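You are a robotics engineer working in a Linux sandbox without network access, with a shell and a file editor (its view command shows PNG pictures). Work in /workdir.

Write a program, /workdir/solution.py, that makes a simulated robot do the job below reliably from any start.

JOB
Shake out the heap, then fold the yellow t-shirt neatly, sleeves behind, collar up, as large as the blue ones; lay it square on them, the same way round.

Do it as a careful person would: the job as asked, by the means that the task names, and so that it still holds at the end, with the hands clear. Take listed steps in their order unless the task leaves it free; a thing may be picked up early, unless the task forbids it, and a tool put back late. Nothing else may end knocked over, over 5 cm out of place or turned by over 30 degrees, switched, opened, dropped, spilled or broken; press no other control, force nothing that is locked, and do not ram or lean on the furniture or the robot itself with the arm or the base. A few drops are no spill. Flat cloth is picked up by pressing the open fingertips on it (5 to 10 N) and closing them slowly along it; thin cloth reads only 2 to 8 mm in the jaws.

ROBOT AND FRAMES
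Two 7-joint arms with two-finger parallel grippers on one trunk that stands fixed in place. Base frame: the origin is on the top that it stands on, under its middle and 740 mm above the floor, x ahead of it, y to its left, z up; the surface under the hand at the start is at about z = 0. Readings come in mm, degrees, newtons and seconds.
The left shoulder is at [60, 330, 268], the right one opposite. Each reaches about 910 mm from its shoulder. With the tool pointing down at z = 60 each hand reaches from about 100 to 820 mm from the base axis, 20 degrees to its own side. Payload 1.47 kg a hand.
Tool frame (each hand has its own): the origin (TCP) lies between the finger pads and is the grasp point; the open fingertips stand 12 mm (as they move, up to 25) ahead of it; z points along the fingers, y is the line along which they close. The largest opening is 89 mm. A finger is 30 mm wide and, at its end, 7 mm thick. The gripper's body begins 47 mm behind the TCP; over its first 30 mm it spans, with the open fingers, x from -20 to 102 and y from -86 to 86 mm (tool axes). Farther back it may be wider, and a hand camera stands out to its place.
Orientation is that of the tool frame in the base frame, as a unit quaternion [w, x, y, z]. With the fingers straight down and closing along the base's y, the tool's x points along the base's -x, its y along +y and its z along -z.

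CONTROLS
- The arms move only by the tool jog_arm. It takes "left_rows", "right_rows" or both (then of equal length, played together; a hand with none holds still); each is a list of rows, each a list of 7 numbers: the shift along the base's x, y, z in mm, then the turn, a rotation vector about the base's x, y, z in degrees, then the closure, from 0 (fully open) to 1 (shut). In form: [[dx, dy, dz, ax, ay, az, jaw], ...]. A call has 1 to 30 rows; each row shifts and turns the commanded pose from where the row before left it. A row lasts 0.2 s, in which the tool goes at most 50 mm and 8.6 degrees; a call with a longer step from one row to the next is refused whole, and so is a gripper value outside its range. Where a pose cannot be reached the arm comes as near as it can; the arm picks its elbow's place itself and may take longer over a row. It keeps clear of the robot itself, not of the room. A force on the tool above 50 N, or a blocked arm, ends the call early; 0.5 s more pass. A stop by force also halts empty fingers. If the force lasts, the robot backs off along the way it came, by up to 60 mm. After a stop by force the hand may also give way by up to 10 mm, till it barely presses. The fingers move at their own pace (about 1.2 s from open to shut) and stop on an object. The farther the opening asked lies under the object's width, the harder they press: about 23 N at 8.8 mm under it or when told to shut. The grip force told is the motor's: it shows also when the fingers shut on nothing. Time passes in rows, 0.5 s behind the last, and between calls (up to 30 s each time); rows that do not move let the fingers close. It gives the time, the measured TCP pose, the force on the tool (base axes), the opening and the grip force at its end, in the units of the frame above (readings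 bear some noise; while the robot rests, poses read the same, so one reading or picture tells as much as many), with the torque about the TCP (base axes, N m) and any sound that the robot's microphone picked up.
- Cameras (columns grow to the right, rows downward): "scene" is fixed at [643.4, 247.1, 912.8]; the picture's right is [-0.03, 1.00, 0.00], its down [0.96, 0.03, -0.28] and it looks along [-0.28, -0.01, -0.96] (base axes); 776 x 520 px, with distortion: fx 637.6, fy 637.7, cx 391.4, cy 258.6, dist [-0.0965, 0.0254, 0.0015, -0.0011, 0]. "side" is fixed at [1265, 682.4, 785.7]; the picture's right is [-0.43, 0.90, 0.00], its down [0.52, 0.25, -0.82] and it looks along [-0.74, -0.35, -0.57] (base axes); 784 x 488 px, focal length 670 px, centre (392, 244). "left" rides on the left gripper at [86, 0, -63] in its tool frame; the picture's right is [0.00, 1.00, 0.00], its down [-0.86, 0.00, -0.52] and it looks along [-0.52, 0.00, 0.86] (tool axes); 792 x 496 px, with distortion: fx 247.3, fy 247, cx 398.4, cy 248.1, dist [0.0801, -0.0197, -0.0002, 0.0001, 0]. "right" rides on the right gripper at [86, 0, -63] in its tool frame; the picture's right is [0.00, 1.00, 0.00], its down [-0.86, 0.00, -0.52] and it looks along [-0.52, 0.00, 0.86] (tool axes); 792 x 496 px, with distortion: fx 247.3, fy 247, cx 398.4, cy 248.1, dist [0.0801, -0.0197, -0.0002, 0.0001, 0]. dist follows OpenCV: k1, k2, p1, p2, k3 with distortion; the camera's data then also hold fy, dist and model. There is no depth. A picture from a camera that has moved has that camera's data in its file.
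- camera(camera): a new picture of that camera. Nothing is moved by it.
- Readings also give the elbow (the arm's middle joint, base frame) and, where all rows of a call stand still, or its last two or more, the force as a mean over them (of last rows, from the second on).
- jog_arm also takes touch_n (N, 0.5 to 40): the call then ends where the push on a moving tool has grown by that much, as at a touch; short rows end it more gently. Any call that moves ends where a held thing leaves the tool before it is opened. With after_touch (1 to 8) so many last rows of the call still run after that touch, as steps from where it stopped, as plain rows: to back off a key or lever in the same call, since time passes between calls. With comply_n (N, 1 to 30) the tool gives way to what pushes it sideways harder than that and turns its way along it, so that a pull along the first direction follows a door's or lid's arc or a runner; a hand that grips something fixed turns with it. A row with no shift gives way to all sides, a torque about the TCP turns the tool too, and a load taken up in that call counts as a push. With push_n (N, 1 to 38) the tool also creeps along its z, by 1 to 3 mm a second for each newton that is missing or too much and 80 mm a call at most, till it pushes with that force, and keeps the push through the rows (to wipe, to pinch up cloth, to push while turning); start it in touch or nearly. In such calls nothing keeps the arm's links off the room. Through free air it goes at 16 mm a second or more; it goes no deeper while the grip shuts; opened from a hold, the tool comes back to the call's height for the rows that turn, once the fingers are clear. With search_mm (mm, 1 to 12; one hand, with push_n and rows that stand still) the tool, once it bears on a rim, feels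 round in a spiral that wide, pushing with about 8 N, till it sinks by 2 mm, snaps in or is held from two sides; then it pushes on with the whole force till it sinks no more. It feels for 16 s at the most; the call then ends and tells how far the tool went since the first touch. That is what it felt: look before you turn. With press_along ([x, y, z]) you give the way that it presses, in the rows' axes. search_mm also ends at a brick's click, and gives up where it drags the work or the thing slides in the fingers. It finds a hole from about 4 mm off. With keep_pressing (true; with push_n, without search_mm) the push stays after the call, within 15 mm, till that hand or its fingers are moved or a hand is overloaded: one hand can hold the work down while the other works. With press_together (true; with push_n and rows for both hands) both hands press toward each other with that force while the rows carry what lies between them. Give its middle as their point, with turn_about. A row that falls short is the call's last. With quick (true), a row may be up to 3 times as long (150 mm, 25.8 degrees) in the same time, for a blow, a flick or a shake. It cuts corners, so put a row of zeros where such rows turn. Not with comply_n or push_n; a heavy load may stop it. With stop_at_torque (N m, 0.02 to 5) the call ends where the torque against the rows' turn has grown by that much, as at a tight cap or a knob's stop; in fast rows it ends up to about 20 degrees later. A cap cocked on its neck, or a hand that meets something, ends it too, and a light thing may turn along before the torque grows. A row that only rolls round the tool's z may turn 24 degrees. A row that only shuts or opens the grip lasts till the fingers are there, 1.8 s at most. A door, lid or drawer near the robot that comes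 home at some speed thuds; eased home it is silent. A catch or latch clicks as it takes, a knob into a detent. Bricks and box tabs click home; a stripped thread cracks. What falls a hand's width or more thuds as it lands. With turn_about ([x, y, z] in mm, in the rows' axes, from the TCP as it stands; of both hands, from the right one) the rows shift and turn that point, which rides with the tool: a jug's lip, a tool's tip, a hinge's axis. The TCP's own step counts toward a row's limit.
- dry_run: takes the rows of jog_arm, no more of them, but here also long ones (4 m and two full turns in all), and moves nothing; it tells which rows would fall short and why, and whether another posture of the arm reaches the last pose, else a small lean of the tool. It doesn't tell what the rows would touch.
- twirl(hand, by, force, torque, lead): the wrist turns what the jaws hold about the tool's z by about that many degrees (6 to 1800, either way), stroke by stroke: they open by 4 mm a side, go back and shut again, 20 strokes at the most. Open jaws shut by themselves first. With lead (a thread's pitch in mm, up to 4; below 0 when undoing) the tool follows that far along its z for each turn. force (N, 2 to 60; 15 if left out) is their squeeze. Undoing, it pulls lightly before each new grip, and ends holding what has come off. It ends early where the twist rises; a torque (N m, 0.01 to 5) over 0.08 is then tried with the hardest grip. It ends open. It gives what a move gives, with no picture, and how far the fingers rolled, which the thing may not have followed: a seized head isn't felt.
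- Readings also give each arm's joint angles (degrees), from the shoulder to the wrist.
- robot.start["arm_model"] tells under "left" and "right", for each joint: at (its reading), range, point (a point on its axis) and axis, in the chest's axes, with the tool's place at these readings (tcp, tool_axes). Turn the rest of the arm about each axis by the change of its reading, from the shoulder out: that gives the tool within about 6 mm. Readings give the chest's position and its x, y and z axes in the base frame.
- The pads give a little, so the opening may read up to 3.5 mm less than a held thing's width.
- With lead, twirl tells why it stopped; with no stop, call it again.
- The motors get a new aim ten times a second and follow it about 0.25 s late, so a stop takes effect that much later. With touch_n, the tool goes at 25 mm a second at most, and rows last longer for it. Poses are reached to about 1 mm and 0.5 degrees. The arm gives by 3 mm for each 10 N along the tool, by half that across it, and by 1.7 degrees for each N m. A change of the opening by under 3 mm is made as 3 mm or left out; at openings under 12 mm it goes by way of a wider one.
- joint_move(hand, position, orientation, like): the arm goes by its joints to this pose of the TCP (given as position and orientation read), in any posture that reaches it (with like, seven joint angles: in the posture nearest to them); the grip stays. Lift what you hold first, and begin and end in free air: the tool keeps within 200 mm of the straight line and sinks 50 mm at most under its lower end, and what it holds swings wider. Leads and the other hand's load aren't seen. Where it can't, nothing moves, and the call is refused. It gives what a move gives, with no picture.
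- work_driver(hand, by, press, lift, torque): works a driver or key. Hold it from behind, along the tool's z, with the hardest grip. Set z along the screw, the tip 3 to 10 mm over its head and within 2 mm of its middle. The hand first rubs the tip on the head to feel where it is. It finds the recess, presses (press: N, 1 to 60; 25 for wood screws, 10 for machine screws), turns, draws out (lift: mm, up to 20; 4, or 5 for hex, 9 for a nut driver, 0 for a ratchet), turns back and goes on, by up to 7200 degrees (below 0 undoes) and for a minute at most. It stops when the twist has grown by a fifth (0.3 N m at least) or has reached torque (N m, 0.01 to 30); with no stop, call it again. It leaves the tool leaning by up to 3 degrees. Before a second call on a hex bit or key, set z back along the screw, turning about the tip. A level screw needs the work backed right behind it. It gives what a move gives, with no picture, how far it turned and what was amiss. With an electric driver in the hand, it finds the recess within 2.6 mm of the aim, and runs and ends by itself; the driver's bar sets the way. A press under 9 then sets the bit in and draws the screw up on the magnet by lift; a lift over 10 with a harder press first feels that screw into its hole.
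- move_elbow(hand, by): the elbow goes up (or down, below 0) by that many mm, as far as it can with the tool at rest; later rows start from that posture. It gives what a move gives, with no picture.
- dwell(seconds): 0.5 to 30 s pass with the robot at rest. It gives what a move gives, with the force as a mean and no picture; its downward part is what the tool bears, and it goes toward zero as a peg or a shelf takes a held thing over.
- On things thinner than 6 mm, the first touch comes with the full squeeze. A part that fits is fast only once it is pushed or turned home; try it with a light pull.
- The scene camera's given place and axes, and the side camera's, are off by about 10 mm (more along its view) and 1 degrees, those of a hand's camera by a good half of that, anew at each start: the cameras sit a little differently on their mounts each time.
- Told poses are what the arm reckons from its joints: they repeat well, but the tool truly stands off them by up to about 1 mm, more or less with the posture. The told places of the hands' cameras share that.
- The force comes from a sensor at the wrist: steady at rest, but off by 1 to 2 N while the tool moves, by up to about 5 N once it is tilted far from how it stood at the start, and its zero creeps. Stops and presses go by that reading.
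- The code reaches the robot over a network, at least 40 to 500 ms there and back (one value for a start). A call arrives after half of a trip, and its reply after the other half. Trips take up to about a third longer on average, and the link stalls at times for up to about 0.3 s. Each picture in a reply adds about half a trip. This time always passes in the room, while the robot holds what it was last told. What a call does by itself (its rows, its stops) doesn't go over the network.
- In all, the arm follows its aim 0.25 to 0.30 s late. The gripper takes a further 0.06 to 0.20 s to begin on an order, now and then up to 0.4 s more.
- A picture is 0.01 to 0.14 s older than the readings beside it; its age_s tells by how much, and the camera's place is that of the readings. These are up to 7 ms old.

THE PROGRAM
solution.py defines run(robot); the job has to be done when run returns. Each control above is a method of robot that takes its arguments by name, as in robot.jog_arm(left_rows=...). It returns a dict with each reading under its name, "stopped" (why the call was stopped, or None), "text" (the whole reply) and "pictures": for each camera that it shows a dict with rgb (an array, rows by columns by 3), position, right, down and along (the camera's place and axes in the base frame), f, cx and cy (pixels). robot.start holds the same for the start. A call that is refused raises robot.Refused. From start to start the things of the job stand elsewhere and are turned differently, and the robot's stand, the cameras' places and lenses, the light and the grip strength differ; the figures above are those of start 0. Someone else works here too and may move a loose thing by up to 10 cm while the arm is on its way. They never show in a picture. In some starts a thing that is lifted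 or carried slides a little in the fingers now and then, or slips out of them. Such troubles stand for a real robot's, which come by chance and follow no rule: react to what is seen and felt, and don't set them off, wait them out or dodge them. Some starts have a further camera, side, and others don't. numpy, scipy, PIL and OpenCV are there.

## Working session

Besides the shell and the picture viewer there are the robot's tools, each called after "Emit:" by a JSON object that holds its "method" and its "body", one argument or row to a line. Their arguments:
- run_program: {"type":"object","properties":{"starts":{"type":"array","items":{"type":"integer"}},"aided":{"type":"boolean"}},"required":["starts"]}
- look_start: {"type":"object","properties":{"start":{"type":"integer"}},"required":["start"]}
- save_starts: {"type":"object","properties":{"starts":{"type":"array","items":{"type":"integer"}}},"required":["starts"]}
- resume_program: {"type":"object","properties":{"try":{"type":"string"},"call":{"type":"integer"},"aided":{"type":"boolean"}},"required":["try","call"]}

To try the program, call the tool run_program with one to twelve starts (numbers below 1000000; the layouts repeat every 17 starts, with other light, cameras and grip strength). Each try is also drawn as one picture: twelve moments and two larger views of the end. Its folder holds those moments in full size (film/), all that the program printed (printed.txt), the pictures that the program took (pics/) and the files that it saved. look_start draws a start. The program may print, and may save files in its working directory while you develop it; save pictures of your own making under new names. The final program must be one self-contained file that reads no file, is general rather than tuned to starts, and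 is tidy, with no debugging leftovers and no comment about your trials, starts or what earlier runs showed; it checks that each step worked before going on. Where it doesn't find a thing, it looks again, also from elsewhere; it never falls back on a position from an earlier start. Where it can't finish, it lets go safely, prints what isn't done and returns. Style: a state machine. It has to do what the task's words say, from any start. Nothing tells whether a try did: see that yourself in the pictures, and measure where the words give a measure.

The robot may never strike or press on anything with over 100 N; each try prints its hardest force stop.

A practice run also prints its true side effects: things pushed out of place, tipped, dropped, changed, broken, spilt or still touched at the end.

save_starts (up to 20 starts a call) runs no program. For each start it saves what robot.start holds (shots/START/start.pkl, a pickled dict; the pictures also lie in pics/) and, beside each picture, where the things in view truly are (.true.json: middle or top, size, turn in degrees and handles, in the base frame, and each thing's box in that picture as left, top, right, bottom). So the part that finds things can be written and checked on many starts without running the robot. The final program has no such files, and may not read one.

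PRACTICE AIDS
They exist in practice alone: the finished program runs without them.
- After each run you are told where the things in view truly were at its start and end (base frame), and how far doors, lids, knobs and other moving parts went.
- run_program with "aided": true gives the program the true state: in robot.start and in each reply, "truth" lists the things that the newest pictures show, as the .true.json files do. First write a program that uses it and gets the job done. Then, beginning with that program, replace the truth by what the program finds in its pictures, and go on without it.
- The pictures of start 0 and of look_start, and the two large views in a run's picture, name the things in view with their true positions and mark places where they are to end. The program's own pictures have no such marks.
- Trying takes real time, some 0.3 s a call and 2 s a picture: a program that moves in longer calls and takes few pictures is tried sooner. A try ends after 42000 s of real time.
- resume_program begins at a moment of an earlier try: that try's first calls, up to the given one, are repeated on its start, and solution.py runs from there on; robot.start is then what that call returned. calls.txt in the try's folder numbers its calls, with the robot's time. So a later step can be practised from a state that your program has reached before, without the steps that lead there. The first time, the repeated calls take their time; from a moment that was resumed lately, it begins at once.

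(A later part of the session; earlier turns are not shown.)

```bash
cd /workdir; cat src/c_body.py src/e_moves.py
```

```text
# ---------------------------------------------------------------- the controls

WIDEST = 89.0
CAMERA_PLACE = np.array([86.0, 0.0, -63.0 - TIP])
CAMERA_AXES = np.array([[0, 1, 0], [-0.857, 0, -0.515], [-0.515, 0, 0.857]])
# The outline of an open finger as its hand's camera sees it, from the middle of its pad.
FINGER_OUTLINE = np.array([(-14.8, 0.4, -18), (-14.8, 0.4, 12), (14.8, 0.4, 12), (14.8, 8.3, 12), (14.8, 8.5, -4)])


def camera_shift(view, opening):
    """How far a hand's camera sits off its told place, in its own axes, by where the dark fingers show."""
    corners = FINGER_OUTLINE + [0, opening / 2, -TIP]
    points = np.concatenate([np.linspace(a, b, 8)[1:-1] for a, b in zip(corners, corners[1:])])
    along = np.repeat(np.diff(corners, axis=0), 6, 0)
    local = (np.r_[points, points * [1, -1, 1]] - CAMERA_PLACE) @ CAMERA_AXES.T
    outward = unit(np.cross(np.r_[along, -along * [1, -1, 1]] @ CAMERA_AXES.T, local))
    shade, shift = np.log(view.rgb.mean(2, dtype=np.float32) + 10), np.zeros(3)
    for step, reach in ((2.5, 2.5), (0.8, 1.0), (0.25, 0.6)):
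        shifts = shift + step * np.array(list(itertools.product(range(-7, 8), repeat=3)))
        smooth = cv2.GaussianBlur(shade, (0, 0), reach)
        beside, on = (cv2.remap(smooth, view.pixels(local - shifts[:, None] + d * outward), None, cv2.INTER_LINEAR)
                      for d in (reach, -reach))
        contrast = np.tanh(beside - on).mean(1)
        shift = shifts[contrast.argmax()]
    return shift * (contrast.max() > 0.3)


def each(value, hand):
    return value[hand] if isinstance(value, dict) else value


class Body:
    """The robot's controls with its newest readings."""

    def __init__(self, robot):
        self.robot, self.now = robot, robot.start
        chest = np.array(robot.start["chest position"], float)
        self.arms = {hand: Arm(robot.start["arm_model"][hand], chest, hand == "left") for hand in HANDS}
        self.opening = {hand: WIDEST for hand in HANDS}
        self.camera_shifts = {hand: camera_shift(View(robot.start["pictures"][hand]), robot.start[hand + "_width"])
                              for hand in HANDS}

    def call(self, control, **arguments):
        self.now = getattr(self.robot, control)(**arguments)
        return self.now

    def look(self, camera):
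        view = View(self.robot.camera(camera=camera)["pictures"][camera])
        view.position += self.camera_shifts.get(camera, np.zeros(3)) @ view.axes
        return view

    def pose(self, hand):
        w, x, y, z = self.now[hand + "_orientation"]
        frame = Rotation.from_quat([x, y, z, w]).as_matrix()
        return self.now[hand + "_position"] + TIP * frame[:, 2], frame

    def posture(self, hand):
        return np.radians(self.now[hand + "_joint angles"])

    def spheres(self, hand):
        return self.arms[hand].spheres(self.posture(hand)[None])[0]

    def width(self, hand):
        return self.now[hand + "_width"]

    def swing(self, hand, goal, splits=3):
        """Go straight by the joints to a posture, in pieces that keep the tool near a straight line."""
        start = self.posture(hand)
        if np.abs(goal - start).max() < 0.02:
            return
        steps = np.linspace(0, 1, 13)[:, None]
        path, frames = self.arms[hand].pose(start + steps * (goal - start))
        direct = (segment_distance(path, path[0], path[-1]).max() < 150
                  and path[:, 2].min() > min(path[0, 2], path[-1, 2]) - 35)
        if (direct or not splits) and self.arms[hand].plain(goal[None])[0]:
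            x, y, z, w = Rotation.from_matrix(frames[-1]).as_quat()
            with contextlib.suppress(self.robot.Refused):
                reply = self.call("joint_move", hand=hand, position=(path[-1] - TIP * frames[-1, :, 2]).tolist(),
                                  orientation=[float(w), float(x), float(y), float(z)],
                                  like=np.degrees(goal).tolist())
                if reply["stopped"]:
                    raise Trouble(f"the {hand} arm was stopped: {reply['stopped']}")
                return
        if not splits:
            Rows(self, [hand]).to({hand: (path[-1], frames[-1])}).play()
            return
        self.swing(hand, (start + goal) / 2, splits - 1)
        if np.abs(self.posture(hand) - (start + goal) / 2).max() < 0.2:
            self.swing(hand, goal, splits - 1)


class Rows:
    """Rows for one hand or both, built from poses and then played."""

    def __init__(self, body, hands):
        self.body = body
        self.poses = {hand: body.pose(hand) for hand in hands}
        self.opening = {hand: body.opening[hand] for hand in hands}
        self.rows = {hand: [] for hand in hands}

    def to(self, poses, speed=240.0, opening=None, least=1):
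        """Go to the poses at a speed in mm/s, the jaws going evenly to an opening, or each to its own."""
        shifts = {hand: place - self.poses[hand][0] - TIP * (frame - self.poses[hand][1])[:, 2]
                  for hand, (place, frame) in poses.items()}
        turns = {hand: np.degrees(turn_between(self.poses[hand][1], poses[hand][1])) for hand in poses}
        count = max(least, *(int(np.ceil(max(norm(shifts[hand]) * 5 / speed, norm(turns[hand]) / max(8.2, speed / 30))))
                             for hand in poses))
        for hand in poses:
            goal = self.opening[hand] if opening is None else each(opening, hand)
            for gap in np.linspace(self.opening[hand], goal, count + 1)[1:]:
                self.rows[hand].append(np.r_[shifts[hand] / count, turns[hand] / count, 1 - gap / WIDEST])
            self.poses[hand], self.opening[hand] = poses[hand], goal
        return self

    def by(self, shift, speed=240.0, opening=None, least=1):
        """Shift all hands alike, or each by its own shift."""
        return self.to({hand: (place + each(shift, hand), frame) for hand, (place, frame) in self.poses.items()},
                       speed, opening, least)

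    def along(self, course, stages, speeds):
        for stage, speed in zip(stages, np.broadcast_to(speeds, len(stages))):
            self.to(course.poses(stage), speed)
        return self

    def rest(self, count):
        return self.by(np.zeros(3), least=count)

    def shortfall(self):
        """By how many mm the robot foresees that the rows would fall short."""
        with contextlib.suppress(self.body.robot.Refused):
            reply = self.body.robot.dry_run(**{hand + "_rows": np.array(rows).tolist() for hand, rows in self.rows.items()})
            return max(map(float, re.findall(r"short by ([\d.]+) mm", reply["text"])), default=0)
        return 0

    def play(self, **options):
        rows = {hand: np.array(rows) for hand, rows in self.rows.items()}
        aims = {hand: np.array(self.body.now[hand + "_position"]) for hand in rows}
        for first in range(0, len(next(iter(rows.values()))), 30):
            part = {hand: rows[hand][first:first + 30] for hand in rows}
            if any(norm(r[:, :3]).max() > 49.9 or norm(r[:, 3:6]).max() > 8.5 for r in part.values()):
                options["quick"] = True
            reply = self.body.call("jog_arm", **{hand + "_rows": part[hand].tolist() for hand in part}, **options)
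            for hand in part:
                reached = part[hand][-1, 6] == part[hand][0, 6] or not reply["stopped"]
                self.body.opening[hand] = (1 - part[hand][-1, 6]) * WIDEST if reached else self.body.width(hand)
            if "left the tool" in (reply["stopped"] or ""):
                raise Slip("the cloth has slipped out of a hand")
            if reply["stopped"] and "touch_n" not in options:
                raise Trouble(f"the move was stopped: {reply['stopped']}")
            if reply["stopped"]:
                return
            for hand in part:
                aims[hand] = aims[hand] + part[hand][:, :3].sum(0)
                if "push_n" not in options and norm(reply[hand + "_position"] - aims[hand]) > 45:
                    raise Trouble(f"the {hand} hand did not get where it was sent")


# ---------------------------------------------------------------- moving the hands

PINCH_FORCE, TAUT = 5.0, 3.0
GIVE = 12.0                 # the hands come this much nearer again once the cloth is taut
HANDLING = 12.0             # the cost of having to take the shirt once more
DEPTH = 11.0                # how far inside an edge the middle of the jaws is set
HOVER = 105.0
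STEEPEST = 54.0             # the most that the tool may lean in a pinch


class Reach:
    """A coarse table of how hard it is for a hand to be at a place, with its best lean."""
    LEVELS = np.array([5, 140, 280, 420, 560, 700])
    LINE = np.arange(-960, 961, 40.0)

    def __init__(self, planner, hand):
        arm = planner.arms[hand]
        self.base = arm.base
        cells = np.stack(np.meshgrid(self.LINE, self.LINE, self.LEVELS, indexing="ij"), -1)
        near = (norm(cells[..., :2]) < 960) & (planner.room.on_table(cells + arm.base) > -330)
        away = cells[near]
        costs = np.full(len(away), 40.0)
        for extra, swivel in ((0, 0), (25, 0), (-25, 0), (0, 0.6), (0, -0.6), (0, 1.1), (0, -1.1)):
            hard = (costs > 2) & (norm(away) < (850 if swivel else 1200))
            low, around = away[hard, 2] < 100, bearing(away[hard])
            lean = np.minimum(easy_lean(away[hard]) + extra, np.where(low, STEEPEST, 90))
            q, miss = arm.postures(away[hard] + arm.base, tool_down(around, lean, around), swivel)
            strain = planner.strain(hand, q, miss, planner.columns[other(hand)])
            costs[hard] = np.minimum(costs[hard], strain + (lean / np.where(low, 25, 70)) ** 2 + 2 * swivel ** 2)
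        self.costs = np.full(near.shape, 40.0)
        self.costs[near] = np.minimum(costs + (np.maximum(240 - norm(away[:, :2]), 0) / 55) ** 2, 40)

    def cost(self, points):
        x, y, z = np.moveaxis(points - self.base, -1, 0)
        index = [(x - self.LINE[0]) / 40, (y - self.LINE[0]) / 40, np.interp(z, self.LEVELS, range(len(self.LEVELS)))]
        return ndi.map_coordinates(self.costs, np.reshape(index, (3, -1)), order=1, mode="nearest").reshape(x.shape)

    def path_cost(self, paths):
        """The worst cost along paths (..., stages, 3); the arm cannot sweep through the pole."""
        away = paths - self.base
        beside, beyond = away @ np.cross(UP, -self.base) > 0, away @ unit(-self.base) > norm(self.base) - 40
        swept = (beside[..., 1:] != beside[..., :-1]) & (beyond[..., 1:] | beyond[..., :-1])
        return self.cost(paths).max(-1) + 40 * swept.any(-1)

    def bones(self, points):
        """Roughly where the arm is, from the upper arm to the gripper, with its hand at these points."""
        away, shoulder = points - self.base, self.base + 268 * UP
        lean = np.radians(easy_lean(away))[..., None]
        back = np.cos(lean) * UP - np.sin(lean) * unit(away * [1, 1, 0])
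        wrist = points + 272 * back
        span = wrist - shoulder
        rise = np.sqrt(np.maximum(345 ** 2 - norm(span) ** 2 / 4, 0))[..., None]
        elbow = shoulder + 0.46 * span + rise * unit(UP - unit(span) * unit(span)[..., 2:])
        return np.stack([(shoulder + elbow) / 2, elbow, (2 * elbow + wrist) / 3, (elbow + 2 * wrist) / 3, wrist,
                         points + 170 * back, points + 70 * back], -2)


class Grip:
    """A grasp of an edge with all its layers: one finger stands on the cloth and stays there,
    the other is set down beside the cloth and sweeps the edge against the first."""

    def __init__(self, edge, outward, depth=DEPTH, play=15.0):
        self.outward, self.opening, self.play = unit(at_height(outward, 0)), 2 * depth + 12, play
        self.middle = edge - depth * self.outward
        self.held = self.middle - 0.4 * self.opening * self.outward

    def yaws(self, base):
        """The tool's yaws that close the jaws across the edge, the easier first. A tool that has to lean
        far must close across its lean instead, so that both fingers touch."""
        radial = bearing(self.held - base)
        turn = wrap(2 * (bearing(self.outward) + 90 - radial)) / 2
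        allowed = np.interp(easy_lean(self.middle - base), [3, 15, 35], [90, 45, 12])
        if allowed < 90:
            return [radial + np.clip(turn, -allowed, allowed)]
        return [radial + turn, radial + turn - np.copysign(180, turn)]

    def keys(self, yaw, base):
        pitch = min(22 + easy_lean(self.middle - base), STEEPEST)
        lean = -6 * (self.outward @ heading(yaw + 90)) * heading(yaw + 90)
        return [Key(self.middle + UP * HOVER, yaw, (12, pitch + 10, self.play + 10), lean),
                Key(self.middle, yaw, (0, pitch, self.play), lean)]


def lean_apart(keys):
    """Where two hands come close, point their fingers toward each other so that the wrists have room."""
    for rank, pair in enumerate(zip(*keys.values()) if len(keys) == 2 else ()):
        for key, partner in (pair, pair[::-1]):
            toward = (partner.position - key.position) * [1, 1, 0]
            lean = np.clip((230 - norm(toward)) / 5, 0, 18) * unit(toward)
            key.lean = key.lean + ((lean @ heading(key.yaw)) * heading(key.yaw) if rank == 1 else lean)
    return keys


Lookout = collections.namedtuple("Lookout", "cost hand posture eye seen")


class Handler:
    """Moves the hands about, looks with them, pinches cloth and lets it go."""

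    def __init__(self, body, room):
        self.body, self.room = body, room
        self.planner, self.edges = Planner(body.arms, room), TableEdges(room)
        self.rng = self.planner.rng
        self.reach = {hand: Reach(self.planner, hand) for hand in HANDS}
        self.bases = {hand: arm.base for hand, arm in body.arms.items()}
        self.tried = []         # the grips that the hands have set out for since the last pinch

    def free(self, points, over_edge=0.0, over_pile=0.0):
        """How far the points lie from the walls and the robot's feet, and from the table's edges and the pile,
        which they may overlap by so much."""
        gaps = [norm(points[..., :2] - post[:2]) - post[2] - 12 for post in self.planner.posts[:3]]
        return np.minimum.reduce(gaps + [self.room.from_walls(points), self.room.on_table(points) + over_edge,
                                         self.room.pile.outside(points) + over_pile])

    def footing(self, points, over_edge=0.0):
        """How far the points lie from where the fingers find nothing level and firm to press on."""
        return np.minimum(self.free(points, over_edge, 500), np.abs(self.room.pile.outside(points) - 3) - 17)

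    def pair_cost(self, left, right):
        """How hard it is for the two hands to go along these paths (..., stages, 3) without the arms meeting."""
        cost = np.array(self.reach["left"].path_cost(left) + self.reach["right"].path_cost(right))
        near = cost < 40
        left, right = self.reach["left"].bones(left[near]), self.reach["right"].bones(right[near])
< truncated lines 283-322 >
...ds to these postures, planning anew where an arm comes out otherwise than asked."""
        goals = {**{hand: self.body.posture(hand) for hand in HANDS}, **goals}
        for _ in range(4):
            for hand, posture in self.steps(goals):
                self.body.swing(hand, posture)
                arrived = posture is goals[hand] or np.array_equal(posture, goals[hand])
                if arrived:
                    goals[hand] = self.body.posture(hand)
                if np.abs(self.body.posture(hand) - posture).max() > 0.2:
                    break
            else:
                return
        raise Trouble("the arms do not take the postures asked")

    def resting(self, hand, count):
        """Postures in which an empty hand may wait, its present one first, and their misses."""
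        arm, rng = self.body.arms[hand], self.rng
        around = rng.uniform(-150, 150, count)
        places = arm.base + heading(around) * rng.uniform(220, 500, (count, 1)) + UP * rng.uniform(180, 310, (count, 1))
        q, miss = arm.postures(places, tool_down(around + rng.uniform(-60, 60, count)), rng.normal(0, 0.3, count))
        miss += 99 * ~arm.plain(q)
        q[0], miss[0] = self.body.posture(hand), 0
        return q, miss

    def aside(self, hand, postures, carrying=True):
        """A posture for an idle hand, clear of the other arm in these postures and of what hangs from it; or None."""
        arm, now = self.body.arms[hand], self.body.posture(hand)
        q, miss = self.resting(hand, 250)
        busy = self.body.arms[other(hand)].spheres(postures)[:, 4:]
        cloth = np.array([at_height(p, z) for p in busy[:, -1] for z in np.arange(0, p[2], 130)])
        centres = arm.spheres(q)[:, 4:]
        gap = sphere_gaps(centres, RADII[4:], busy.reshape(-1, 3), np.tile(RADII[4:], len(busy))).min(1)
        brush = sphere_gaps(centres, RADII[4:], cloth, 0).min(1) if carrying else np.inf
        strain = self.planner.strain(hand, q, miss)
        cost = strain + (np.maximum(70 - gap, 0) / 20) ** 2 + (np.maximum(150 - brush, 0) / 50) ** 2 + self.effort(now, q)
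        cost[0] -= 1
        best = cost.argmin()
        return q[best] if gap[best] > 20 and strain[best] < 10 else None

    @staticmethod
    def effort(start, goals):
        """How far the postures are from the start; swinging the whole arm round counts most, above all past the pole."""
        past_pole = (goals[..., 0] + 0.7 * goals[..., 2] > 1.85) != (start[0] + 0.7 * start[2] > 1.85)
        return 0.5 * np.abs(goals - start).max(-1) + 0.8 * (goals[..., 0] - start[0]) ** 2 + 4 * past_pole

    def lookout(self, hand, points, weights, others, watcher=None, plumb=False):
        """A posture in which the hand's camera sees the most of the points, from as steeply above as can be.
        It is not to hide them from a watcher."""
        arm, count = self.body.arms[hand], 260
        middle = np.average(points, 0, weights + 1e-6)
        size = np.clip(norm(points - middle).max(), 170, 330)
        aside = self.rng.normal(size=(count, 3)) * [130, 130, 0] + (arm.base - middle) * self.rng.uniform(0, 0.7, (count, 1)) ** 2
        eyes = middle + aside * self.rng.uniform(1 - plumb, 1, (count, 1)) ** 3
        eyes[:, 2] = size * self.rng.uniform(1.15, 1.9, count).clip(260 / size, 600 / size) + 60 * plumb
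        level = tool_down(bearing(eyes - arm.base) + self.rng.uniform(-130, 130, count))
        aim = unit(middle + self.rng.normal(size=(count, 3)) * [40, 40, 0] - eyes)
        pivot = np.cross(level @ unit([-0.33, 0, 0.94]), aim)
        frames = spin(unit(pivot) * np.arcsin(norm(pivot))[:, None]) @ level
        places = eyes - frames @ CAMERA_PLACE
        q, miss = arm.postures(places, frames, self.rng.normal(0, 0.3, count))
        miss += 99 * ~arm.plain(q)
        if watcher:
            # The second arm may as well stay where it is, or step aside, if it cannot see more.
            q[:40], miss[:40] = self.resting(hand, 40)
            places[:40], frames[:40] = arm.pose(q[:40])
            eyes = places + frames @ CAMERA_PLACE
        centres = arm.spheres(q)
        local = (points - eyes[:, None]) @ frames @ CAMERA_AXES.T
        seen = (np.abs(local[..., 0]) < 1.35 * local[..., 2]) & (np.abs(local[..., 1]) < 0.9 * local[..., 2])
        seen &= unhidden(eyes, points, own_blinds(centres, places, frames))
        seen &= unhidden(eyes, points, np.r_[POLE_SPHERES, with_radii(others, RADII + 12)])
        steep = np.abs(unit(eyes[:, None] - points)[..., 2])
        strain = self.planner.strain(hand, q, miss, others)
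        cost = (strain + 100 * (strain > 5) + 0.5 * self.effort(self.body.posture(hand), q) + 30 * (places[:, 2] < 175)
                + 12 * (1 - seen * steep ** 1.5) @ weights + plumb * (norm((eyes - middle)[:, :2]) / 12 + 40 * (~seen).mean(1)))
        if watcher:
            cost += 40 * (~unhidden(np.tile(watcher.eye, (count, 1)), points, with_radii(centres, RADII + 20))).mean(1)
        best = cost.argmin()
        return Lookout(cost[best], hand, q[best], eyes[best], seen[best])

    def vantage(self, points, plumb=False):
        """The better lookout of the two hands."""
        weights = np.full(len(points), 1 / len(points))
        return min(self.lookout(hand, points, weights, self.planner.columns[other(hand)], plumb=plumb) for hand in HANDS)

    def view(self, camera):
        """A new picture, with the spheres that may hide things in it."""
        view = self.body.look(camera)
        view.blinds = np.concatenate([POLE_SPHERES] + [
            own_blinds(self.body.spheres(hand), *self.body.pose(hand)) if hand == camera
            else with_radii(self.body.spheres(hand), RADII + 14) for hand in HANDS])
        if camera in HANDS:
            self.edges.add(view)
        return view

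    def survey(self, points, vantage=None):
        """Views of the points from both hands and from the scene camera, the best first.
        Where one hand's vantage is given, the other hand only keeps out of its way."""
        points = points[self.rng.permutation(len(points))[:90]]
        for _ in range(5):
            first = vantage or self.vantage(points)
            weights = np.zeros(len(points)) if vantage else (6 - 5 * first.seen) / (6 - 5 * first.seen).sum()
            others = self.body.arms[first.hand].spheres(first.posture[None])[0]
            second = self.lookout(other(first.hand), points, weights, others, first)
            if second.cost < 100:
                self.travel({second.hand: second.posture, first.hand: first.posture})
                return [self.view(camera) for camera in (first.hand, second.hand, "scene")]
        raise Trouble("the hands find no place to look from")

    # ---- pinching and carrying

    def hands_for(self, grips):
        """Ways to give one grip or two to the hands: the easier first, with its cost."""
        places = np.array([[grip.middle] for grip in grips])
        if len(grips) == 1:
            ways = [(self.reach[hand].path_cost(places[0]), {hand: grips[0]}) for hand in HANDS]
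        else:
            ways = zip(self.pair_cost(places, places[::-1]), (dict(zip(HANDS, grips)), dict(zip(HANDS, grips[::-1]))))
        return sorted((way for way in ways if way[0] < 38 and self.failures(way[1]) < 3), key=by_cost)

    def failures(self, grips):
        return sum(all(hand in grips and norm(grips[hand].middle - grip.middle) < 30 for hand, grip in tried.items())
                   for tried in self.tried)

    def plan(self, grips, design):
        """The best course that begins with these grips, or None.
        The design gives the keys after the pinch from a hand's name and its yaw there."""
        drafts = []
        for yaws in itertools.product(*(grip.yaws(self.bases[hand]) for hand, grip in grips.items())):
            keys = {hand: grips[hand].keys(yaw, self.bases[hand]) + design(hand, yaw) for hand, yaw in zip(grips, yaws)}
            drafts.append(Course(self.planner, lean_apart(keys)).draft())
        drafts.sort(key=lambda course: course.cost)
        for done, course in enumerate(drafts[:3], 1):
            if course.polish().strain < 3 * done:
                break
        for course in sorted(drafts, key=lambda course: course.cost):
            if course.strain < 10 and course.prove():
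                course.grips = grips
                self.planner.known[len(course.play)].append(course.settled)
                return course
        return None

    def approach(self, course):
        """Bring the hands to the course's first key, and an idle one out of the way."""
        self.tried.append(course.grips)
        goals = {hand: postures[0] for hand, postures in course.postures.items()}
        if len(goals) == 1:
            hand, = goals
            goals = {other(hand): self.aside(other(hand), course.postures[hand]), **goals}
            if goals[other(hand)] is None:
                raise Trouble("there is no place for the idle arm")
        self.travel(goals)
        self.check_course(course, 0)
        if Rows(self.body, course.hands).along(course, range(1, course.count), 1e5).shortfall() > 12:
            raise Trouble("the robot foresees that its arms would fall short")

    def check_course(self, course, key):
        if not course.go_on(key, {hand: self.body.posture(hand) for hand in course.hands}):
            raise Trouble("the arms cannot go on from the postures they took")

    def pinch(self, course):
        """Come down to the course's second key, press lightly and shut the jaws."""
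        grips, self.tried = course.grips, []
        down, openings = course.poses(1), {hand: grip.opening for hand, grip in grips.items()}
        near = {hand: (place + (sag(frame, openings[hand]) - sag(frame, 8.0)) * UP, frame)
                for hand, (place, frame) in down.items()}
        above = {hand: (place + 25 * UP, frame) for hand, (place, frame) in near.items()}
        Rows(self.body, grips).to(above, 150, openings, 3).to(near, 125).play()
        inward = {hand: frame[:, 1] * (frame[:, 1] @ (grips[hand].held - grips[hand].middle)) * [1, 1, 0]
                  for hand, (_, frame) in down.items()}
        Rows(self.body, grips).rest(3).by(inward, opening=0.0).play(push_n=PINCH_FORCE, press_along=[0, 0, -1])

    def holding(self, least=1.0):
        """The hands that have at least so much cloth between shut jaws."""
        return [hand for hand in HANDS if self.body.opening[hand] < 1 and self.body.width(hand) > least]

    def move(self, course, stages, speeds):
        """Go through stages of the course with the cloth."""
        held = self.holding()
        Rows(self.body, course.hands).along(course, stages, speeds).play()
        if self.holding() != held:
            raise Slip("the cloth is no longer in the jaws")

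    def carry(self, course, stages, speeds, homeward=False):
        """Move folded cloth. If it slips from one hand, the other lays it down all the same:
        at the course's end or, if homeward, where it was taken. Arms that get stuck take it back too."""
        try:
            self.move(course, stages, speeds)
        except Trouble as trouble:
            if self.holding():
                homeward = homeward or not isinstance(trouble, Slip)
                now = min(np.arange(1, max(stages) + 0.1, 0.25), key=lambda stage: sum(
                    norm(place - self.body.pose(hand)[0]) for hand, (place, _) in course.poses(stage).items()))
                rest = [now, *(range(int(now), 1, -1) if homeward else range(int(now) + 1, course.count - 2))]
                Rows(self.body, course.hands).along(course, rest, 300).play()
                self.let_go(course, *((0.8, 0) if homeward else ()))
            raise

    def stretch(self, course, key):
        """Move the hands apart to a key's span, or till the cloth is taut, and narrow the rest of the course by as much."""
        wanted, rows = course.poses(key), Rows(self.body, HANDS)
        line = wanted["left"][0] - wanted["right"][0]
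        ends = {hand: wanted[hand][0] + unit(line) * side * GIVE / 2 for hand, side in zip(HANDS, (1, -1))}
        rows.by({hand: ends[hand] - self.body.pose(hand)[0] for hand in HANDS}, 50).play(touch_n=TAUT)
        short = norm(line) + GIVE - norm(self.body.pose("left")[0] - self.body.pose("right")[0])
        course.widen(-short)
        self.check_course(course, key)

    def let_go(self, course, *stages):
        """Open a little, stroke the pinched cloth flat on the way to the last key but one, and leave by the last."""
        stroke, leave = (course.poses(stage) for stage in stages or (course.count - 2, course.count - 1))
        gap = max(self.body.width(hand) for hand in course.hands) + 20
        rise = {hand: (sag(frame, gap + 6) - sag(frame, 0) + 0.5) * UP for hand, (_, frame) in stroke.items()}
        (Rows(self.body, course.hands).by(rise, opening=gap, least=2)
         .to({hand: (place + rise[hand], frame) for hand, (place, frame) in stroke.items()}, 120)
         .to(leave, 250, WIDEST).play())

    def let_go_anywhere(self):
        """After a trouble: lower what hangs from the hands, well inside the table's edges, open them and rise clear."""
        body, held = self.body, self.holding()
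        places = np.array([body.pose(hand)[0] for hand in held])
        if held and places[:, 2].min() > HOVER + 20:
            shifts = np.concatenate([np.linspace(0, self.room_for(held, 240 * way), 5) for way in heading(np.arange(0, 360, 30))])
            inside = np.minimum(self.free(places.mean(0) + shifts, 0, 80), 190)
            Rows(body, held).by(shifts[(inside - norm(shifts) / 8).argmax()] + UP).play()
            Rows(body, held).by(self.room_for(held, (HOVER - places[:, 2].min()) * UP) + UP).play()
        busy = [hand for hand in HANDS if body.opening[hand] < WIDEST - 5 or body.pose(hand)[0][2] < HOVER - 15]
        if busy:
            Rows(body, busy).by(2 * UP, opening={hand: max(body.opening[hand], 40) for hand in busy}, least=3).play()
            up = {hand: self.room_for([hand], max(HOVER + 20 - body.pose(hand)[0][2], 0) * UP) + UP for hand in busy}
            Rows(body, busy).by(up, 150).by(2 * UP, opening=WIDEST, least=2).play()

    def room_for(self, hands, shift):
        """As much of a shift of these hands as their arms have room for."""
        arms, q, misses = self.body.arms, {hand: self.body.posture(hand)[None] for hand in HANDS}, {}
        poses, strains = {hand: arms[hand].pose(q[hand]) for hand in hands}, []
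        for eighths in range(9):
            for hand, (place, frame) in poses.items():
                q[hand], misses[hand] = arms[hand].follow(q[hand], place + eighths / 8 * shift, frame, 3)
            strains.append(max(self.planner.strain(hand, q[hand], misses[hand], arms[other(hand)].spheres(q[other(hand)])[0])[0]
                               for hand in hands))
            if strains[-1] > max(strains[0] + 2, 12):
                return (eighths - 1) / 8 * shift
        return shift
```

```bash
cd /workdir; sed -n 160,225p src/b_arm.py; echo ......; sed -n 122,170p src/e_moves.py
```

```text
def sphere_gaps(a, a_radii, b, b_radii):
    """For each sphere of a, the gap to the nearest of b."""
    squares = (a * a).sum(-1)[..., None] + (b * b).sum(-1)[..., None, :] - 2 * a @ np.swapaxes(b, -1, -2)
    return (np.sqrt(np.maximum(squares, 0)) - b_radii).min(-1) - a_radii


def winding(centres):
    """How far an arm with these spheres is wound round the pole."""
    x, y, z = np.moveaxis(centres, -1, 0)
    return np.unwrap(np.arctan2(y, x + 0.235 * np.maximum(z - 100, 0)))[..., -1]


def sag(frame, opening):
    """How far the lowest corner of the fingertips of a leaning hand lies under their middle."""
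    return np.abs(frame[..., 2, :2]) @ [15, opening / 2 + 4]


def easy_lean(away):
    """How far the tool had best lean outward at points this far from its arm's foot: more where high or far."""
    radius, z = norm(away[..., :2]), away[..., 2]
    return np.maximum(np.clip((z - 200) * 0.22, 0, 75) * np.clip((radius - 220) / 250, 0, 1),
                      np.clip((np.hypot(radius, 0.5 * z) - 660) * 0.27, 0, 70))


class Planner:
    """Finds postures and paths that keep the arms off the room, the pole and each other."""

    def __init__(self, arms, room):
        self.arms, self.room = arms, room
        for arm in arms.values():
            arm.confine(room)
        self.rng = np.random.default_rng(0)
        self.known = collections.defaultdict(list)      # the settings of courses found so far, by their length
        # What stays of an arm wherever it is moved aside: its column and the room round its shoulder.
        rank = np.arange(len(RADII))
        column = np.where(rank[:, None] < 4, UP * (45 + 70 * rank[:, None]),
                          55 * heading(60.0 * rank) + UP * (270 + 60 * ((rank[:, None] - 4) // 6)))
        self.columns = {hand: arm.base + column for hand, arm in arms.items()}
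        # What hanging cloth has to pass: x, y and radius of the feet, the pole and the bar on it.
        self.posts = np.array([(*arm.base[:2], 52) for arm in arms.values()] + [(0, 0, 46), (-70, 0, 36)])

    def gaps(self, centres, others=None):
        """The gaps from an arm's spheres to the room, to its own shoulder and to the other arm's spheres."""
        own = sphere_gaps(centres[..., WRIST:, :], RADII[WRIST:], centres[..., :SHOULDER + 1, :], RADII[:SHOULDER + 1])
        between = [] if others is None else [sphere_gaps(centres, RADII, others, RADII)]
        return np.concatenate([self.room.gaps(centres)[..., 4:], own - OWN_MARGIN, *between], -1)

    def clearance(self, hand, q, others=None):
        return self.gaps(self.arms[hand].spheres(q), others).min(-1)

    def faults(self, hand, q, miss, gaps):
        """What is amiss in each posture: 0 where there is room to spare, over 3 where it will not do."""
        limits = self.arms[hand].limits
        spare = np.degrees(np.minimum(q - limits[:, 0], limits[:, 1] - q))
        spare[..., 3] = np.minimum(spare[..., 3], (np.degrees(q[..., 3]) - STRAIGHT_ELBOW) / 2)
        return np.maximum(np.concatenate([(ROOMY - gaps) / 9, (10 - spare) / 2.5, miss[..., None] / 3 - 1], -1), 0)

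    def strain(self, hand, q, miss, others=None):
        """Under 1 for a posture with room to spare, over 10 for one that will not do."""
        return self.faults(hand, q, miss, self.gaps(self.arms[hand].spheres(q), others)).max(-1) ** 2

    def tucked(self, hand):
        """A posture with the arm drawn in and turned to where it has room."""
        q = np.radians(TUCKED + self.rng.normal(size=(12, 7)) * [50, 5, 5, 4, 5, 10, 30])
        return q[(self.clearance(hand, q, self.columns[other(hand)]) + 99 * self.arms[hand].plain(q)).argmax()]
......
        """How hard it is for the two hands to go along these paths (..., stages, 3) without the arms meeting."""
        cost = np.array(self.reach["left"].path_cost(left) + self.reach["right"].path_cost(right))
        near = cost < 40
        left, right = self.reach["left"].bones(left[near]), self.reach["right"].bones(right[near])
        cost[near] += (np.maximum(175 - sphere_gaps(left, 0, right, 0).min((1, 2)), 0) / 20) ** 2
        return cost

    # ---- going about with empty hands

    def steps(self, goals):
        """Joint moves that bring the hands to these postures in turn; where they block each other, one steps aside."""
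        body, planner = self.body, self.planner

        def orders():
            yield list(goals.items())
            yield list(goals.items())[::-1]
            for hand in HANDS * 3:
                busy = np.linspace(body.posture(other(hand)), goals[other(hand)], 9)
                refuge = self.aside(hand, busy, False)
                if refuge is not None:
                    yield [(hand, refuge), (other(hand), goals[other(hand)]), (hand, goals[hand])]
            for hand, last in zip(HANDS * 4, np.repeat(HANDS * 2, 2)):
                yield [*((arm, planner.tucked(arm)) for arm in (hand, other(hand))),
                       *((arm, goals[arm]) for arm in (other(last), last))]

        for order in orders():
            stands = {hand: body.posture(hand) for hand in HANDS}
            steps = []
            for hand, goal in order:
                if np.abs(goal - stands[hand]).max() < 0.02:
                    continue
                others = body.arms[other(hand)].spheres(stands[other(hand)][None])[0]
                clear = planner.clearance(hand, goal[None], others)[0] > 4
                route = planner.route(hand, stands[hand], goal, others, HOVER) if clear else None
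                if route is None:
                    break
                steps += [(hand, posture) for posture in route]
                stands[hand] = goal
            else:
                return steps
        raise Trouble("there is no free way for the arms")

    def travel(self, goals):
        """Bring empty hands to these postures, planning anew where an arm comes out otherwise than asked."""
        goals = {**{hand: self.body.posture(hand) for hand in HANDS}, **goals}
        for _ in range(4):
            for hand, posture in self.steps(goals):
                self.body.swing(hand, posture)
                arrived = posture is goals[hand] or np.array_equal(posture, goals[hand])
```

```bash
cd /workdir; sed -n 1,290p src/f_plans.py
```

```text
# ---------------------------------------------------------------- planning the folds

BULGE = 20.0            # the last fold and the way to the pile make the shirt this much wider
SINGLY = 6.0            # a side's fold comes out this much wider where one hand makes it
CREASE_ROLL = 34.0      # the length of cloth that the last fold takes up
STROKE = 28.0           # how far the fingers stroke on after letting go
# The arc of a fold: the shares of the way, of the height and of the hand's turn, and how far the fingers lean back.
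FOLD_ARC = ((0.1, 0.48, 0.05, 0), (0.25, 0.9, 0.22, 5), (0.5, 1, 0.6, 14), (0.75, 0.87, 0.9, 20), (0.9, 0.43, 1, 24))


def leaning_key(place, yaw, back, base, loose, roam=(0, 0, 0, 0)):
    """A key with the fingers leaning along back. Far from the arm's foot the reach decides the lean instead."""
    forced = easy_lean(place - base)
    return Key(place, yaw, np.add(loose, (forced, forced, 0)), back * max(1 - forced / 30, 0), roam)


def closing_keys(place, yaw, ahead, base, swing=15, stroke=STROKE):
    """Set the cloth down with the fingers leaning back, stroke on ahead and leave."""
    down = leaning_key(place, yaw, -24 * ahead, base, (26, 26, swing))
    beyond = place + stroke * ahead
    return [down, Key(beyond + 2 * UP, yaw, lean=down.lean), leaning_key(beyond + HOVER * UP, yaw, -12 * ahead, base, (35, 35, swing + 10))]


def fold_keys(grip, yaw, base, target, highest, pull):
    """Carry an edge over to the target, turning it as its mirror image turns and pulling it along the crease.
    The arc is as low as lets the cloth peel off the table without dragging."""
    way = target - grip.held
    height, crease = min(0.8 * max(norm(way[:2]) / 2, 28), highest), bearing(way) + 90
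    twist, ahead = wrap(2 * (crease - bearing(grip.outward) - 90)), heading(2 * crease - bearing(grip.outward))
    arc = [leaning_key(grip.held + share * way + rise * height * UP + min(5 * share, 1) * pull, yaw + turned * twist,
                       -lean * ahead, base, (12 + lean + 0.12 * rise * height, 28, 15 + abs(twist) / 6))
           for share, rise, turned, lean in FOLD_ARC]
    return arc + closing_keys(target + pull / 2, yaw + twist, ahead, base, 15 + abs(twist) / 9)


def side_profile(outline, frame, side):
    """Places up the shirt, and how far out its edge lies at each."""
    ups = np.arange(14, 432, 8.0)
    return ups, np.array([outline.extent(frame.at((0, up)), side * frame.side) for up in ups])


def hem_line(outline, frame, outs):
    """How far up the frame the hem lies, at these distances from the middle."""
    return 100 - np.median([outline.extent(frame.at((out, 100)), -frame.up) for out in outs])


class Folder:
    """Plans the folds from the shirt's outline."""

    def __init__(self, handler, size):
        self.handler, self.size, self.width = handler, size, size[0] - BULGE

    def plan(self, targets):
        """The course that takes one grip or two to their targets, or None."""
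        for _, grips in self.handler.hands_for(list(targets)):
            course = self.handler.plan(grips, lambda hand, yaw: fold_keys(
                grips[hand], yaw, self.handler.bases[hand], *targets[grips[hand]]))
            if course:
                return course
        return None

    def side(self, outline, frame, side, line, second, stopgaps=()):
        """Courses that fold a side in along a line: by its hem and its sleeve, at once if both hands can reach,
        or else by where it still sticks out most. A single hand may take the edge as much farther up as a stopgap tells."""
        def reach(up):
            return outline.extent(frame.at((0, up)), side * frame.side)

        def target(up, depth, height, inward=0.0):
            edge = frame.at((side * reach(up), up))
            grip = Grip(edge + (self.handler.room.ground(edge) + 3) * UP, side * frame.side, depth)
            if reach(up) < line + 10 or self.handler.footing(grip.middle, 30) < 18:
                return {}
            held = side * frame.local(grip.held)[0]
            return {grip: (frame.at((side * min(2 * (line - inward) - held, held - 10), up)) + height * UP, 100, 0 * UP)}

        def singly(up, depth, height):
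            targets = (target(up + shift, depth, height, SINGLY * (up == hem)) for shift in (0, *stopgaps))
            return first_of(map(self.plan, filter(None, targets)))

        ups, outs = side_profile(outline, frame, side)
        hem = hem_line(outline, frame, side * (line - np.array([15, 30]))) + 16
        sleeve, worst = (outs - 500 * (np.abs(ups - SLEEVE_TIP[1] - 5) > 55)).argmax(), (outs - ups / 20).argmax()
        edges = [edge for edge in ((hem, 9, 11), (ups[sleeve], 12, 11 + 12 * second)) if reach(edge[0]) > line + 28]
        edges = edges or [(ups[worst] + 4, np.clip((outs[worst] - line) / 2.2, 8, 11), 13)]
        both = {**target(*edges[0]), **target(*edges[1])} if len(edges) == 2 else {}
        course = self.plan(both) if len(both) == 2 else None
        courses = [course] if course else [singly(*edge) for edge in edges]
        if not all(courses):
            raise NoWay("the arms cannot fold the side in where the shirt lies")
        return courses

    def half(self, outline, frame):
        """The course that brings the shoulders over onto the hem, and where the folded shirt will lie."""
        (ups, right), (_, left) = (side_profile(outline, frame, side) for side in (1, -1))
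        slope, offset = np.polyfit(ups[2:-3], (right - left)[2:-3] / 2, 1)
        frame = Frame(frame.at((offset, 0)), frame.angle - np.degrees(slope))
        hem = hem_line(outline, frame, (-80, -40, 0, 40, 80))
        top = 200 + np.mean([outline.extent(frame.at((side * NECK_SIDE[0], 200)), frame.up) for side in (1, -1)])
        crease = min(top - self.size[1], (hem + top) / 2) - CREASE_ROLL / 2
        targets = {}
        for side in (1, -1):
            outward = heading(frame.angle - 45 * side)
            grip = Grip(outline.tip(frame.at((side * self.size[0] / 2, top - 25)), outward) + 6 * UP, outward, 13)
            out, up = frame.local(grip.held)
            targets[grip] = frame.at((out, 2 * crease - up)) + 22 * UP, 68, 10 * side * frame.side
        course = self.plan(targets)
        if course is None:
            raise NoWay("the arms cannot fold the shirt in half where it lies")
        return course, Box(frame.at((0, crease - self.size[1] / 2 + 18)), frame.angle + 180, self.size)

    def cost(self, frames):
        """Roughly how hard the three folds are for shirts that lie flat in these frames."""
        def paths(held, targets):
            return [frames.at([a, np.add(a, b) / 2, b]) + [[0, 0, 5], [0, 0, 60], [0, 0, 15]] for a, b in zip(held, targets)]

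        def both(a, b):
            return np.minimum(self.handler.pair_cost(a, b), self.handler.pair_cost(b, a))

        cost = both(*paths([(85, 425), (-85, 425)], [(85, 20), (-85, 20)]))
        for side in (1, -1):
            pair = paths([(side * 150, 16), (side * 235, 345)], [(side * 30, 16), (side * -55, 345)])
            singly = sum(np.minimum(*(reach.path_cost(path) for reach in self.handler.reach.values())) for path in pair)
            cost = cost + np.minimum(both(*pair), singly + HANDLING)
        return cost


# ---------------------------------------------------------------- planning the way of the folded shirt to the pile

DRAW_UP_TO = 300.0
DRAG = 25.0             # the folded shirt is drawn this far along the pile after it is set down, to straighten it
SHOULDER_DEPTH = 22.0   # the hem may show from under the shoulders, so the jaws must reach well in to hold both
GYRATION = 86.0         # how far from its middle the friction under the folded shirt acts
SPREAD = 4.0            # each of two hands pulls this far outward to keep the edge between them taut


def line_angle(left, right):
    """How far the line from the right hand to the left one is turned from that of the shoulders."""
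    return wrap(bearing(left - right) - 90)


Gate = collections.namedtuple("Gate", "hand middle way")


def gateway(feet, start, goal):
    """The gate between the pole and an arm's foot that a way leads through, and its direction there; or None."""
    for hand, foot in feet.items():
        across = unit(np.cross(UP, foot))
        before, after = across @ start, across @ goal
        if before * after < 0 and -10 < (start + (goal - start) * before / (before - after)) @ unit(foot) < norm(foot) + 150:
            return Gate(hand, foot / 2, across * np.sign(after))
    return None


def trailed(packet, held, target):
    """Where a folded shirt comes to lie that is drawn straight to a target by one point: it follows like a trailer."""
    lever, way = at_height(held - packet.origin, 0), at_height(target - held, 0)
    askew = np.radians(wrap(bearing(way) - bearing(lever)))
    turn = askew - 2 * np.arctan(np.tan(askew / 2) * np.exp(-norm(way) * norm(lever) / (GYRATION ** 2 + lever @ lever)))
    return Box(target - spin(turn * UP) @ lever, packet.angle + np.degrees(turn), packet.size)


Move = collections.namedtuple("Move", "course goal lifted")


class Carrier:
    """The hands draw the folded shirt onto the pile by an edge. Where they cannot, they lift it by its shoulders
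    and lay it down, crease first, on the pile or short of it, from where it can be drawn on."""
    LANDINGS = ((0, 0), (0, 0), (40, 0), (80, 0), (120, 25), (120, -25), (250, 0))      # how short, how much turned

    def __init__(self, handler, size):
        self.handler, self.room, self.size = handler, handler.room, size

    def misfit(self, packet):
        """How far the worst edge of the folded shirt lies from the pile's."""
        corners = self.room.pile.local(packet.corners())
        return max(np.abs(corners.max(0) - self.size / 2).max(), np.abs(corners.min(0) + self.size / 2).max())

    def cost(self, packets):
        """Roughly how hard it is to lift folded shirts that lie so, with the hands the right way round for the pile."""
        pile, costs = self.room.pile, []
        for side in (1, -1):
            left, right = (packets.at([(out, 100), (out, -50), (out, -95)]) + np.outer([10, 190, 280], UP)
                           for out in (85 * side, -85 * side))
            crossed = np.maximum(abs(line_angle(side * pile.side, 0 * UP)) - 80, 0) / 15
            costs.append(self.handler.pair_cost(left, right) + crossed ** 2)
        return np.minimum(*costs) + norm(packets.origin - pile.origin) / 400

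    def grip(self, edge, outward, depth):
        """A grip of the folded shirt's edge; None where the fingers would meet a flank of the pile."""
        outside = self.room.pile.outside(edge - np.outer([-10, depth, 2 * depth + 10], outward))
        on_pile = outside[-1] < -18
        return Grip(edge + (10 + on_pile * self.room.pile.height) * UP, outward, depth, 25) if on_pile or outside.min() > 26 else None

    def edge_grips(self, outline, packet):
        """Grips along the upper edge."""
        edges = [packet.at((out, outline.extent(packet.at((out, 0)), packet.up)))
                 for out in np.linspace(-1, 1, 9) * min(packet.size[0] / 2 - 32, 75)]
        return list(filter(None, (self.grip(edge, packet.up, 15) for edge in edges)))

    def shoulder_holds(self, outline, packet):
        """Ways for the hands to take the two corners at the collar."""
        ways = {side: heading(packet.angle - 45 * side) for side in (1, -1)}
        corners = [self.grip(outline.tip(packet.at(packet.size / 2 * (side, 1)), way), way, SHOULDER_DEPTH) for side, way in ways.items()]
        holds = self.handler.hands_for(corners) if all(corners) else []
        return [grips for cost, grips in holds if cost < holds[0][0] + 12 and self.handler.plan(grips, lambda hand, yaw: [])]

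    def plan(self, outline, packet):
        """The next move toward the pile."""
        pile, misfit, draw = self.room.pile, self.misfit(packet), self.draw(outline, packet)
        if draw and self.misfit(draw.goal) < 0.3 * misfit + 12 and misfit < DRAW_UP_TO:
            return draw
        for (short, turn), grips in itertools.product(self.LANDINGS, self.shoulder_holds(outline, packet)):
            goal = Box(pile.origin + short * heading(pile.angle + turn / 2), pile.angle + turn, packet.size)
            if self.misfit(goal) < max(misfit - 20, 20) and self.has_room(goal):
                course = self.handler.plan(grips, functools.partial(self.lift_keys, grips, packet, goal))
                if course and (not short or self.draw(drawn(goal.corners()), goal)):
                    return Move(course, goal, True)
        if draw:
            return draw
        raise NoWay("the arms cannot bring the folded shirt to the pile from there")

    def has_room(self, packets):
        edges = np.r_[CORNERS, (CORNERS + np.roll(CORNERS, 1, 0)) / 2] * packets.size / 2
        return self.handler.free(packets.at(edges), 30, 500).min() > -12

    def lift_keys(self, grips, packet, goal, hand, yaw):
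        """Lift till the shirt hangs, set its crease down just beyond the goal's far edge and draw it down into place.
        It passes a gate edge on; the arm that has to reach round the pole follows, and keeps its wrist near the gate."""
        grip, base, ground = grips[hand], self.handler.bases[hand], self.room.ground
        local, line = packet.local(grip.held), line_angle(grips["left"].held, grips["right"].held)
        hang, turn = packet.size[1] / 2 + local[1], wrap(line + goal.angle - packet.angle) - line
        low, far, near = ground(packet.origin), ground(goal.at((0, -80))), ground(goal.at(local))
        top, gate = hang + max(low, far) + 25, gateway(self.handler.bases, packet.origin, goal.at((0, 60)))

        def key(frame, turned, back, z, roam=(0, 0, 0, 0)):
            place = frame.at(local + [SPREAD * np.sign(local[0]), -back]) + z * UP
            beyond = at_height(place - gate.middle, 0) if gate and gate.hand != hand and frame is goal else 0 * UP
            return Key(place, yaw + turned, np.array([15, 28, 25]) + np.array([0.2, 0.14, 0.1]) * z + easy_lean(place - base) * np.array([1, 1, 0]),
                       unit(beyond) * min(0.15 * norm(beyond), 45), roam)

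        keys = [key(packet, 0, 0.2 * hang, 0.35 * hang + low), key(packet, 0, 0.7 * hang, 0.9 * hang + low, (20, 20, 0, 6)),
                key(packet, 0, 0.9 * hang, top, (50, 50, 0, 15))]
        for step in (-130, 0) if gate else ():
            turned = line_angle(gate.way if gate.hand == "left" else -gate.way, 0 * UP) - line
            keys.append(key(Frame(gate.middle + step * gate.way, packet.angle + turned), turned, local[1], top + 30, (90, 90, 40, 35)))
        keys += [key(goal, turn, hang + DRAG, top, (12, 12, 8, 4)), key(goal, turn, hang + DRAG, 0.88 * hang + far),
                 key(goal, turn, 0.55 * hang + DRAG, 0.45 * hang + max(far, near)), key(goal, turn, 10 + DRAG, near + 34)]
        ahead = heading(bearing(grip.outward) + turn)
        return keys + closing_keys(key(goal, turn, -4, near + 18).position, yaw + turn, ahead, base, 35, 0.8 * grip.opening)

    def draw(self, outline, packet):
        """The move that best draws the shirt toward the pile; or None."""
        rated = []
        for cost, grips, start, goal in self.draws(outline, packet):
            end = goal.facing(goal.angle + packet.angle - start.angle)
            if self.misfit(end) < self.misfit(packet) - 5 and self.has_room(start.toward(goal, np.linspace(0.1, 1, 10))):
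                rated.append((cost + (self.misfit(end) / 8) ** 2, grips, start, goal, end))
        for _, grips, start, goal, end in sorted(rated, key=by_cost)[:6]:
            for _, taken in self.handler.hands_for(grips):
                course = self.handler.plan(taken, functools.partial(self.draw_keys, taken, start, goal))
                if course and course.strain < 6:
                    return Move(course, end, False)
        return None

    def draws(self, outline, packet):
        """Ways to draw the shirt by two points of an edge or, a short way, by one:
        their cost, the grips, and the shirt with that edge up before and after."""
        pile = self.room.pile
        for quarter in (0, 90, 180, 270):
            start, goal = (box.facing(box.angle + quarter) for box in (packet, Box(pile.origin, pile.angle, self.size)))
            grips = self.edge_grips(outline, start)
            goal = Box(goal.at((0, np.clip((goal.size - start.size)[1] / 2, 0, 10))), goal.angle, start.size)
            if len(grips) > 1 and self.can_steer(start, goal, grips[0], grips[-1]):
                yield 0, [grips[0], grips[-1]], start, goal
            for grip in grips:
                target = goal.at(start.local(grip.held))
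                for _ in range(3):
                    target = target + 0.8 * (goal.origin - trailed(start, grip.held, target).origin)
                way = at_height(target - grip.held, 0)
                if norm(way) < 280 and min(unit(way) @ start.up, unit(way) @ unit(grip.held - start.origin)) > 0.6:
                    cost = 3 + norm(way) / 20 + (start.local(grip.held)[0] / 40) ** 2 + 3 * (quarter == 0)
                    yield cost, [grip], start, trailed(start, grip.held, target)

    @staticmethod
    def can_steer(start, goal, *grips):
        """Whether both grips pull, and neither would have to push, on the arc from start to goal."""
        stage = start.toward(goal, np.float64(0.01))
        (aside, ahead), ends = start.local(stage.origin), start.local(np.array([grip.held for grip in grips]))
```

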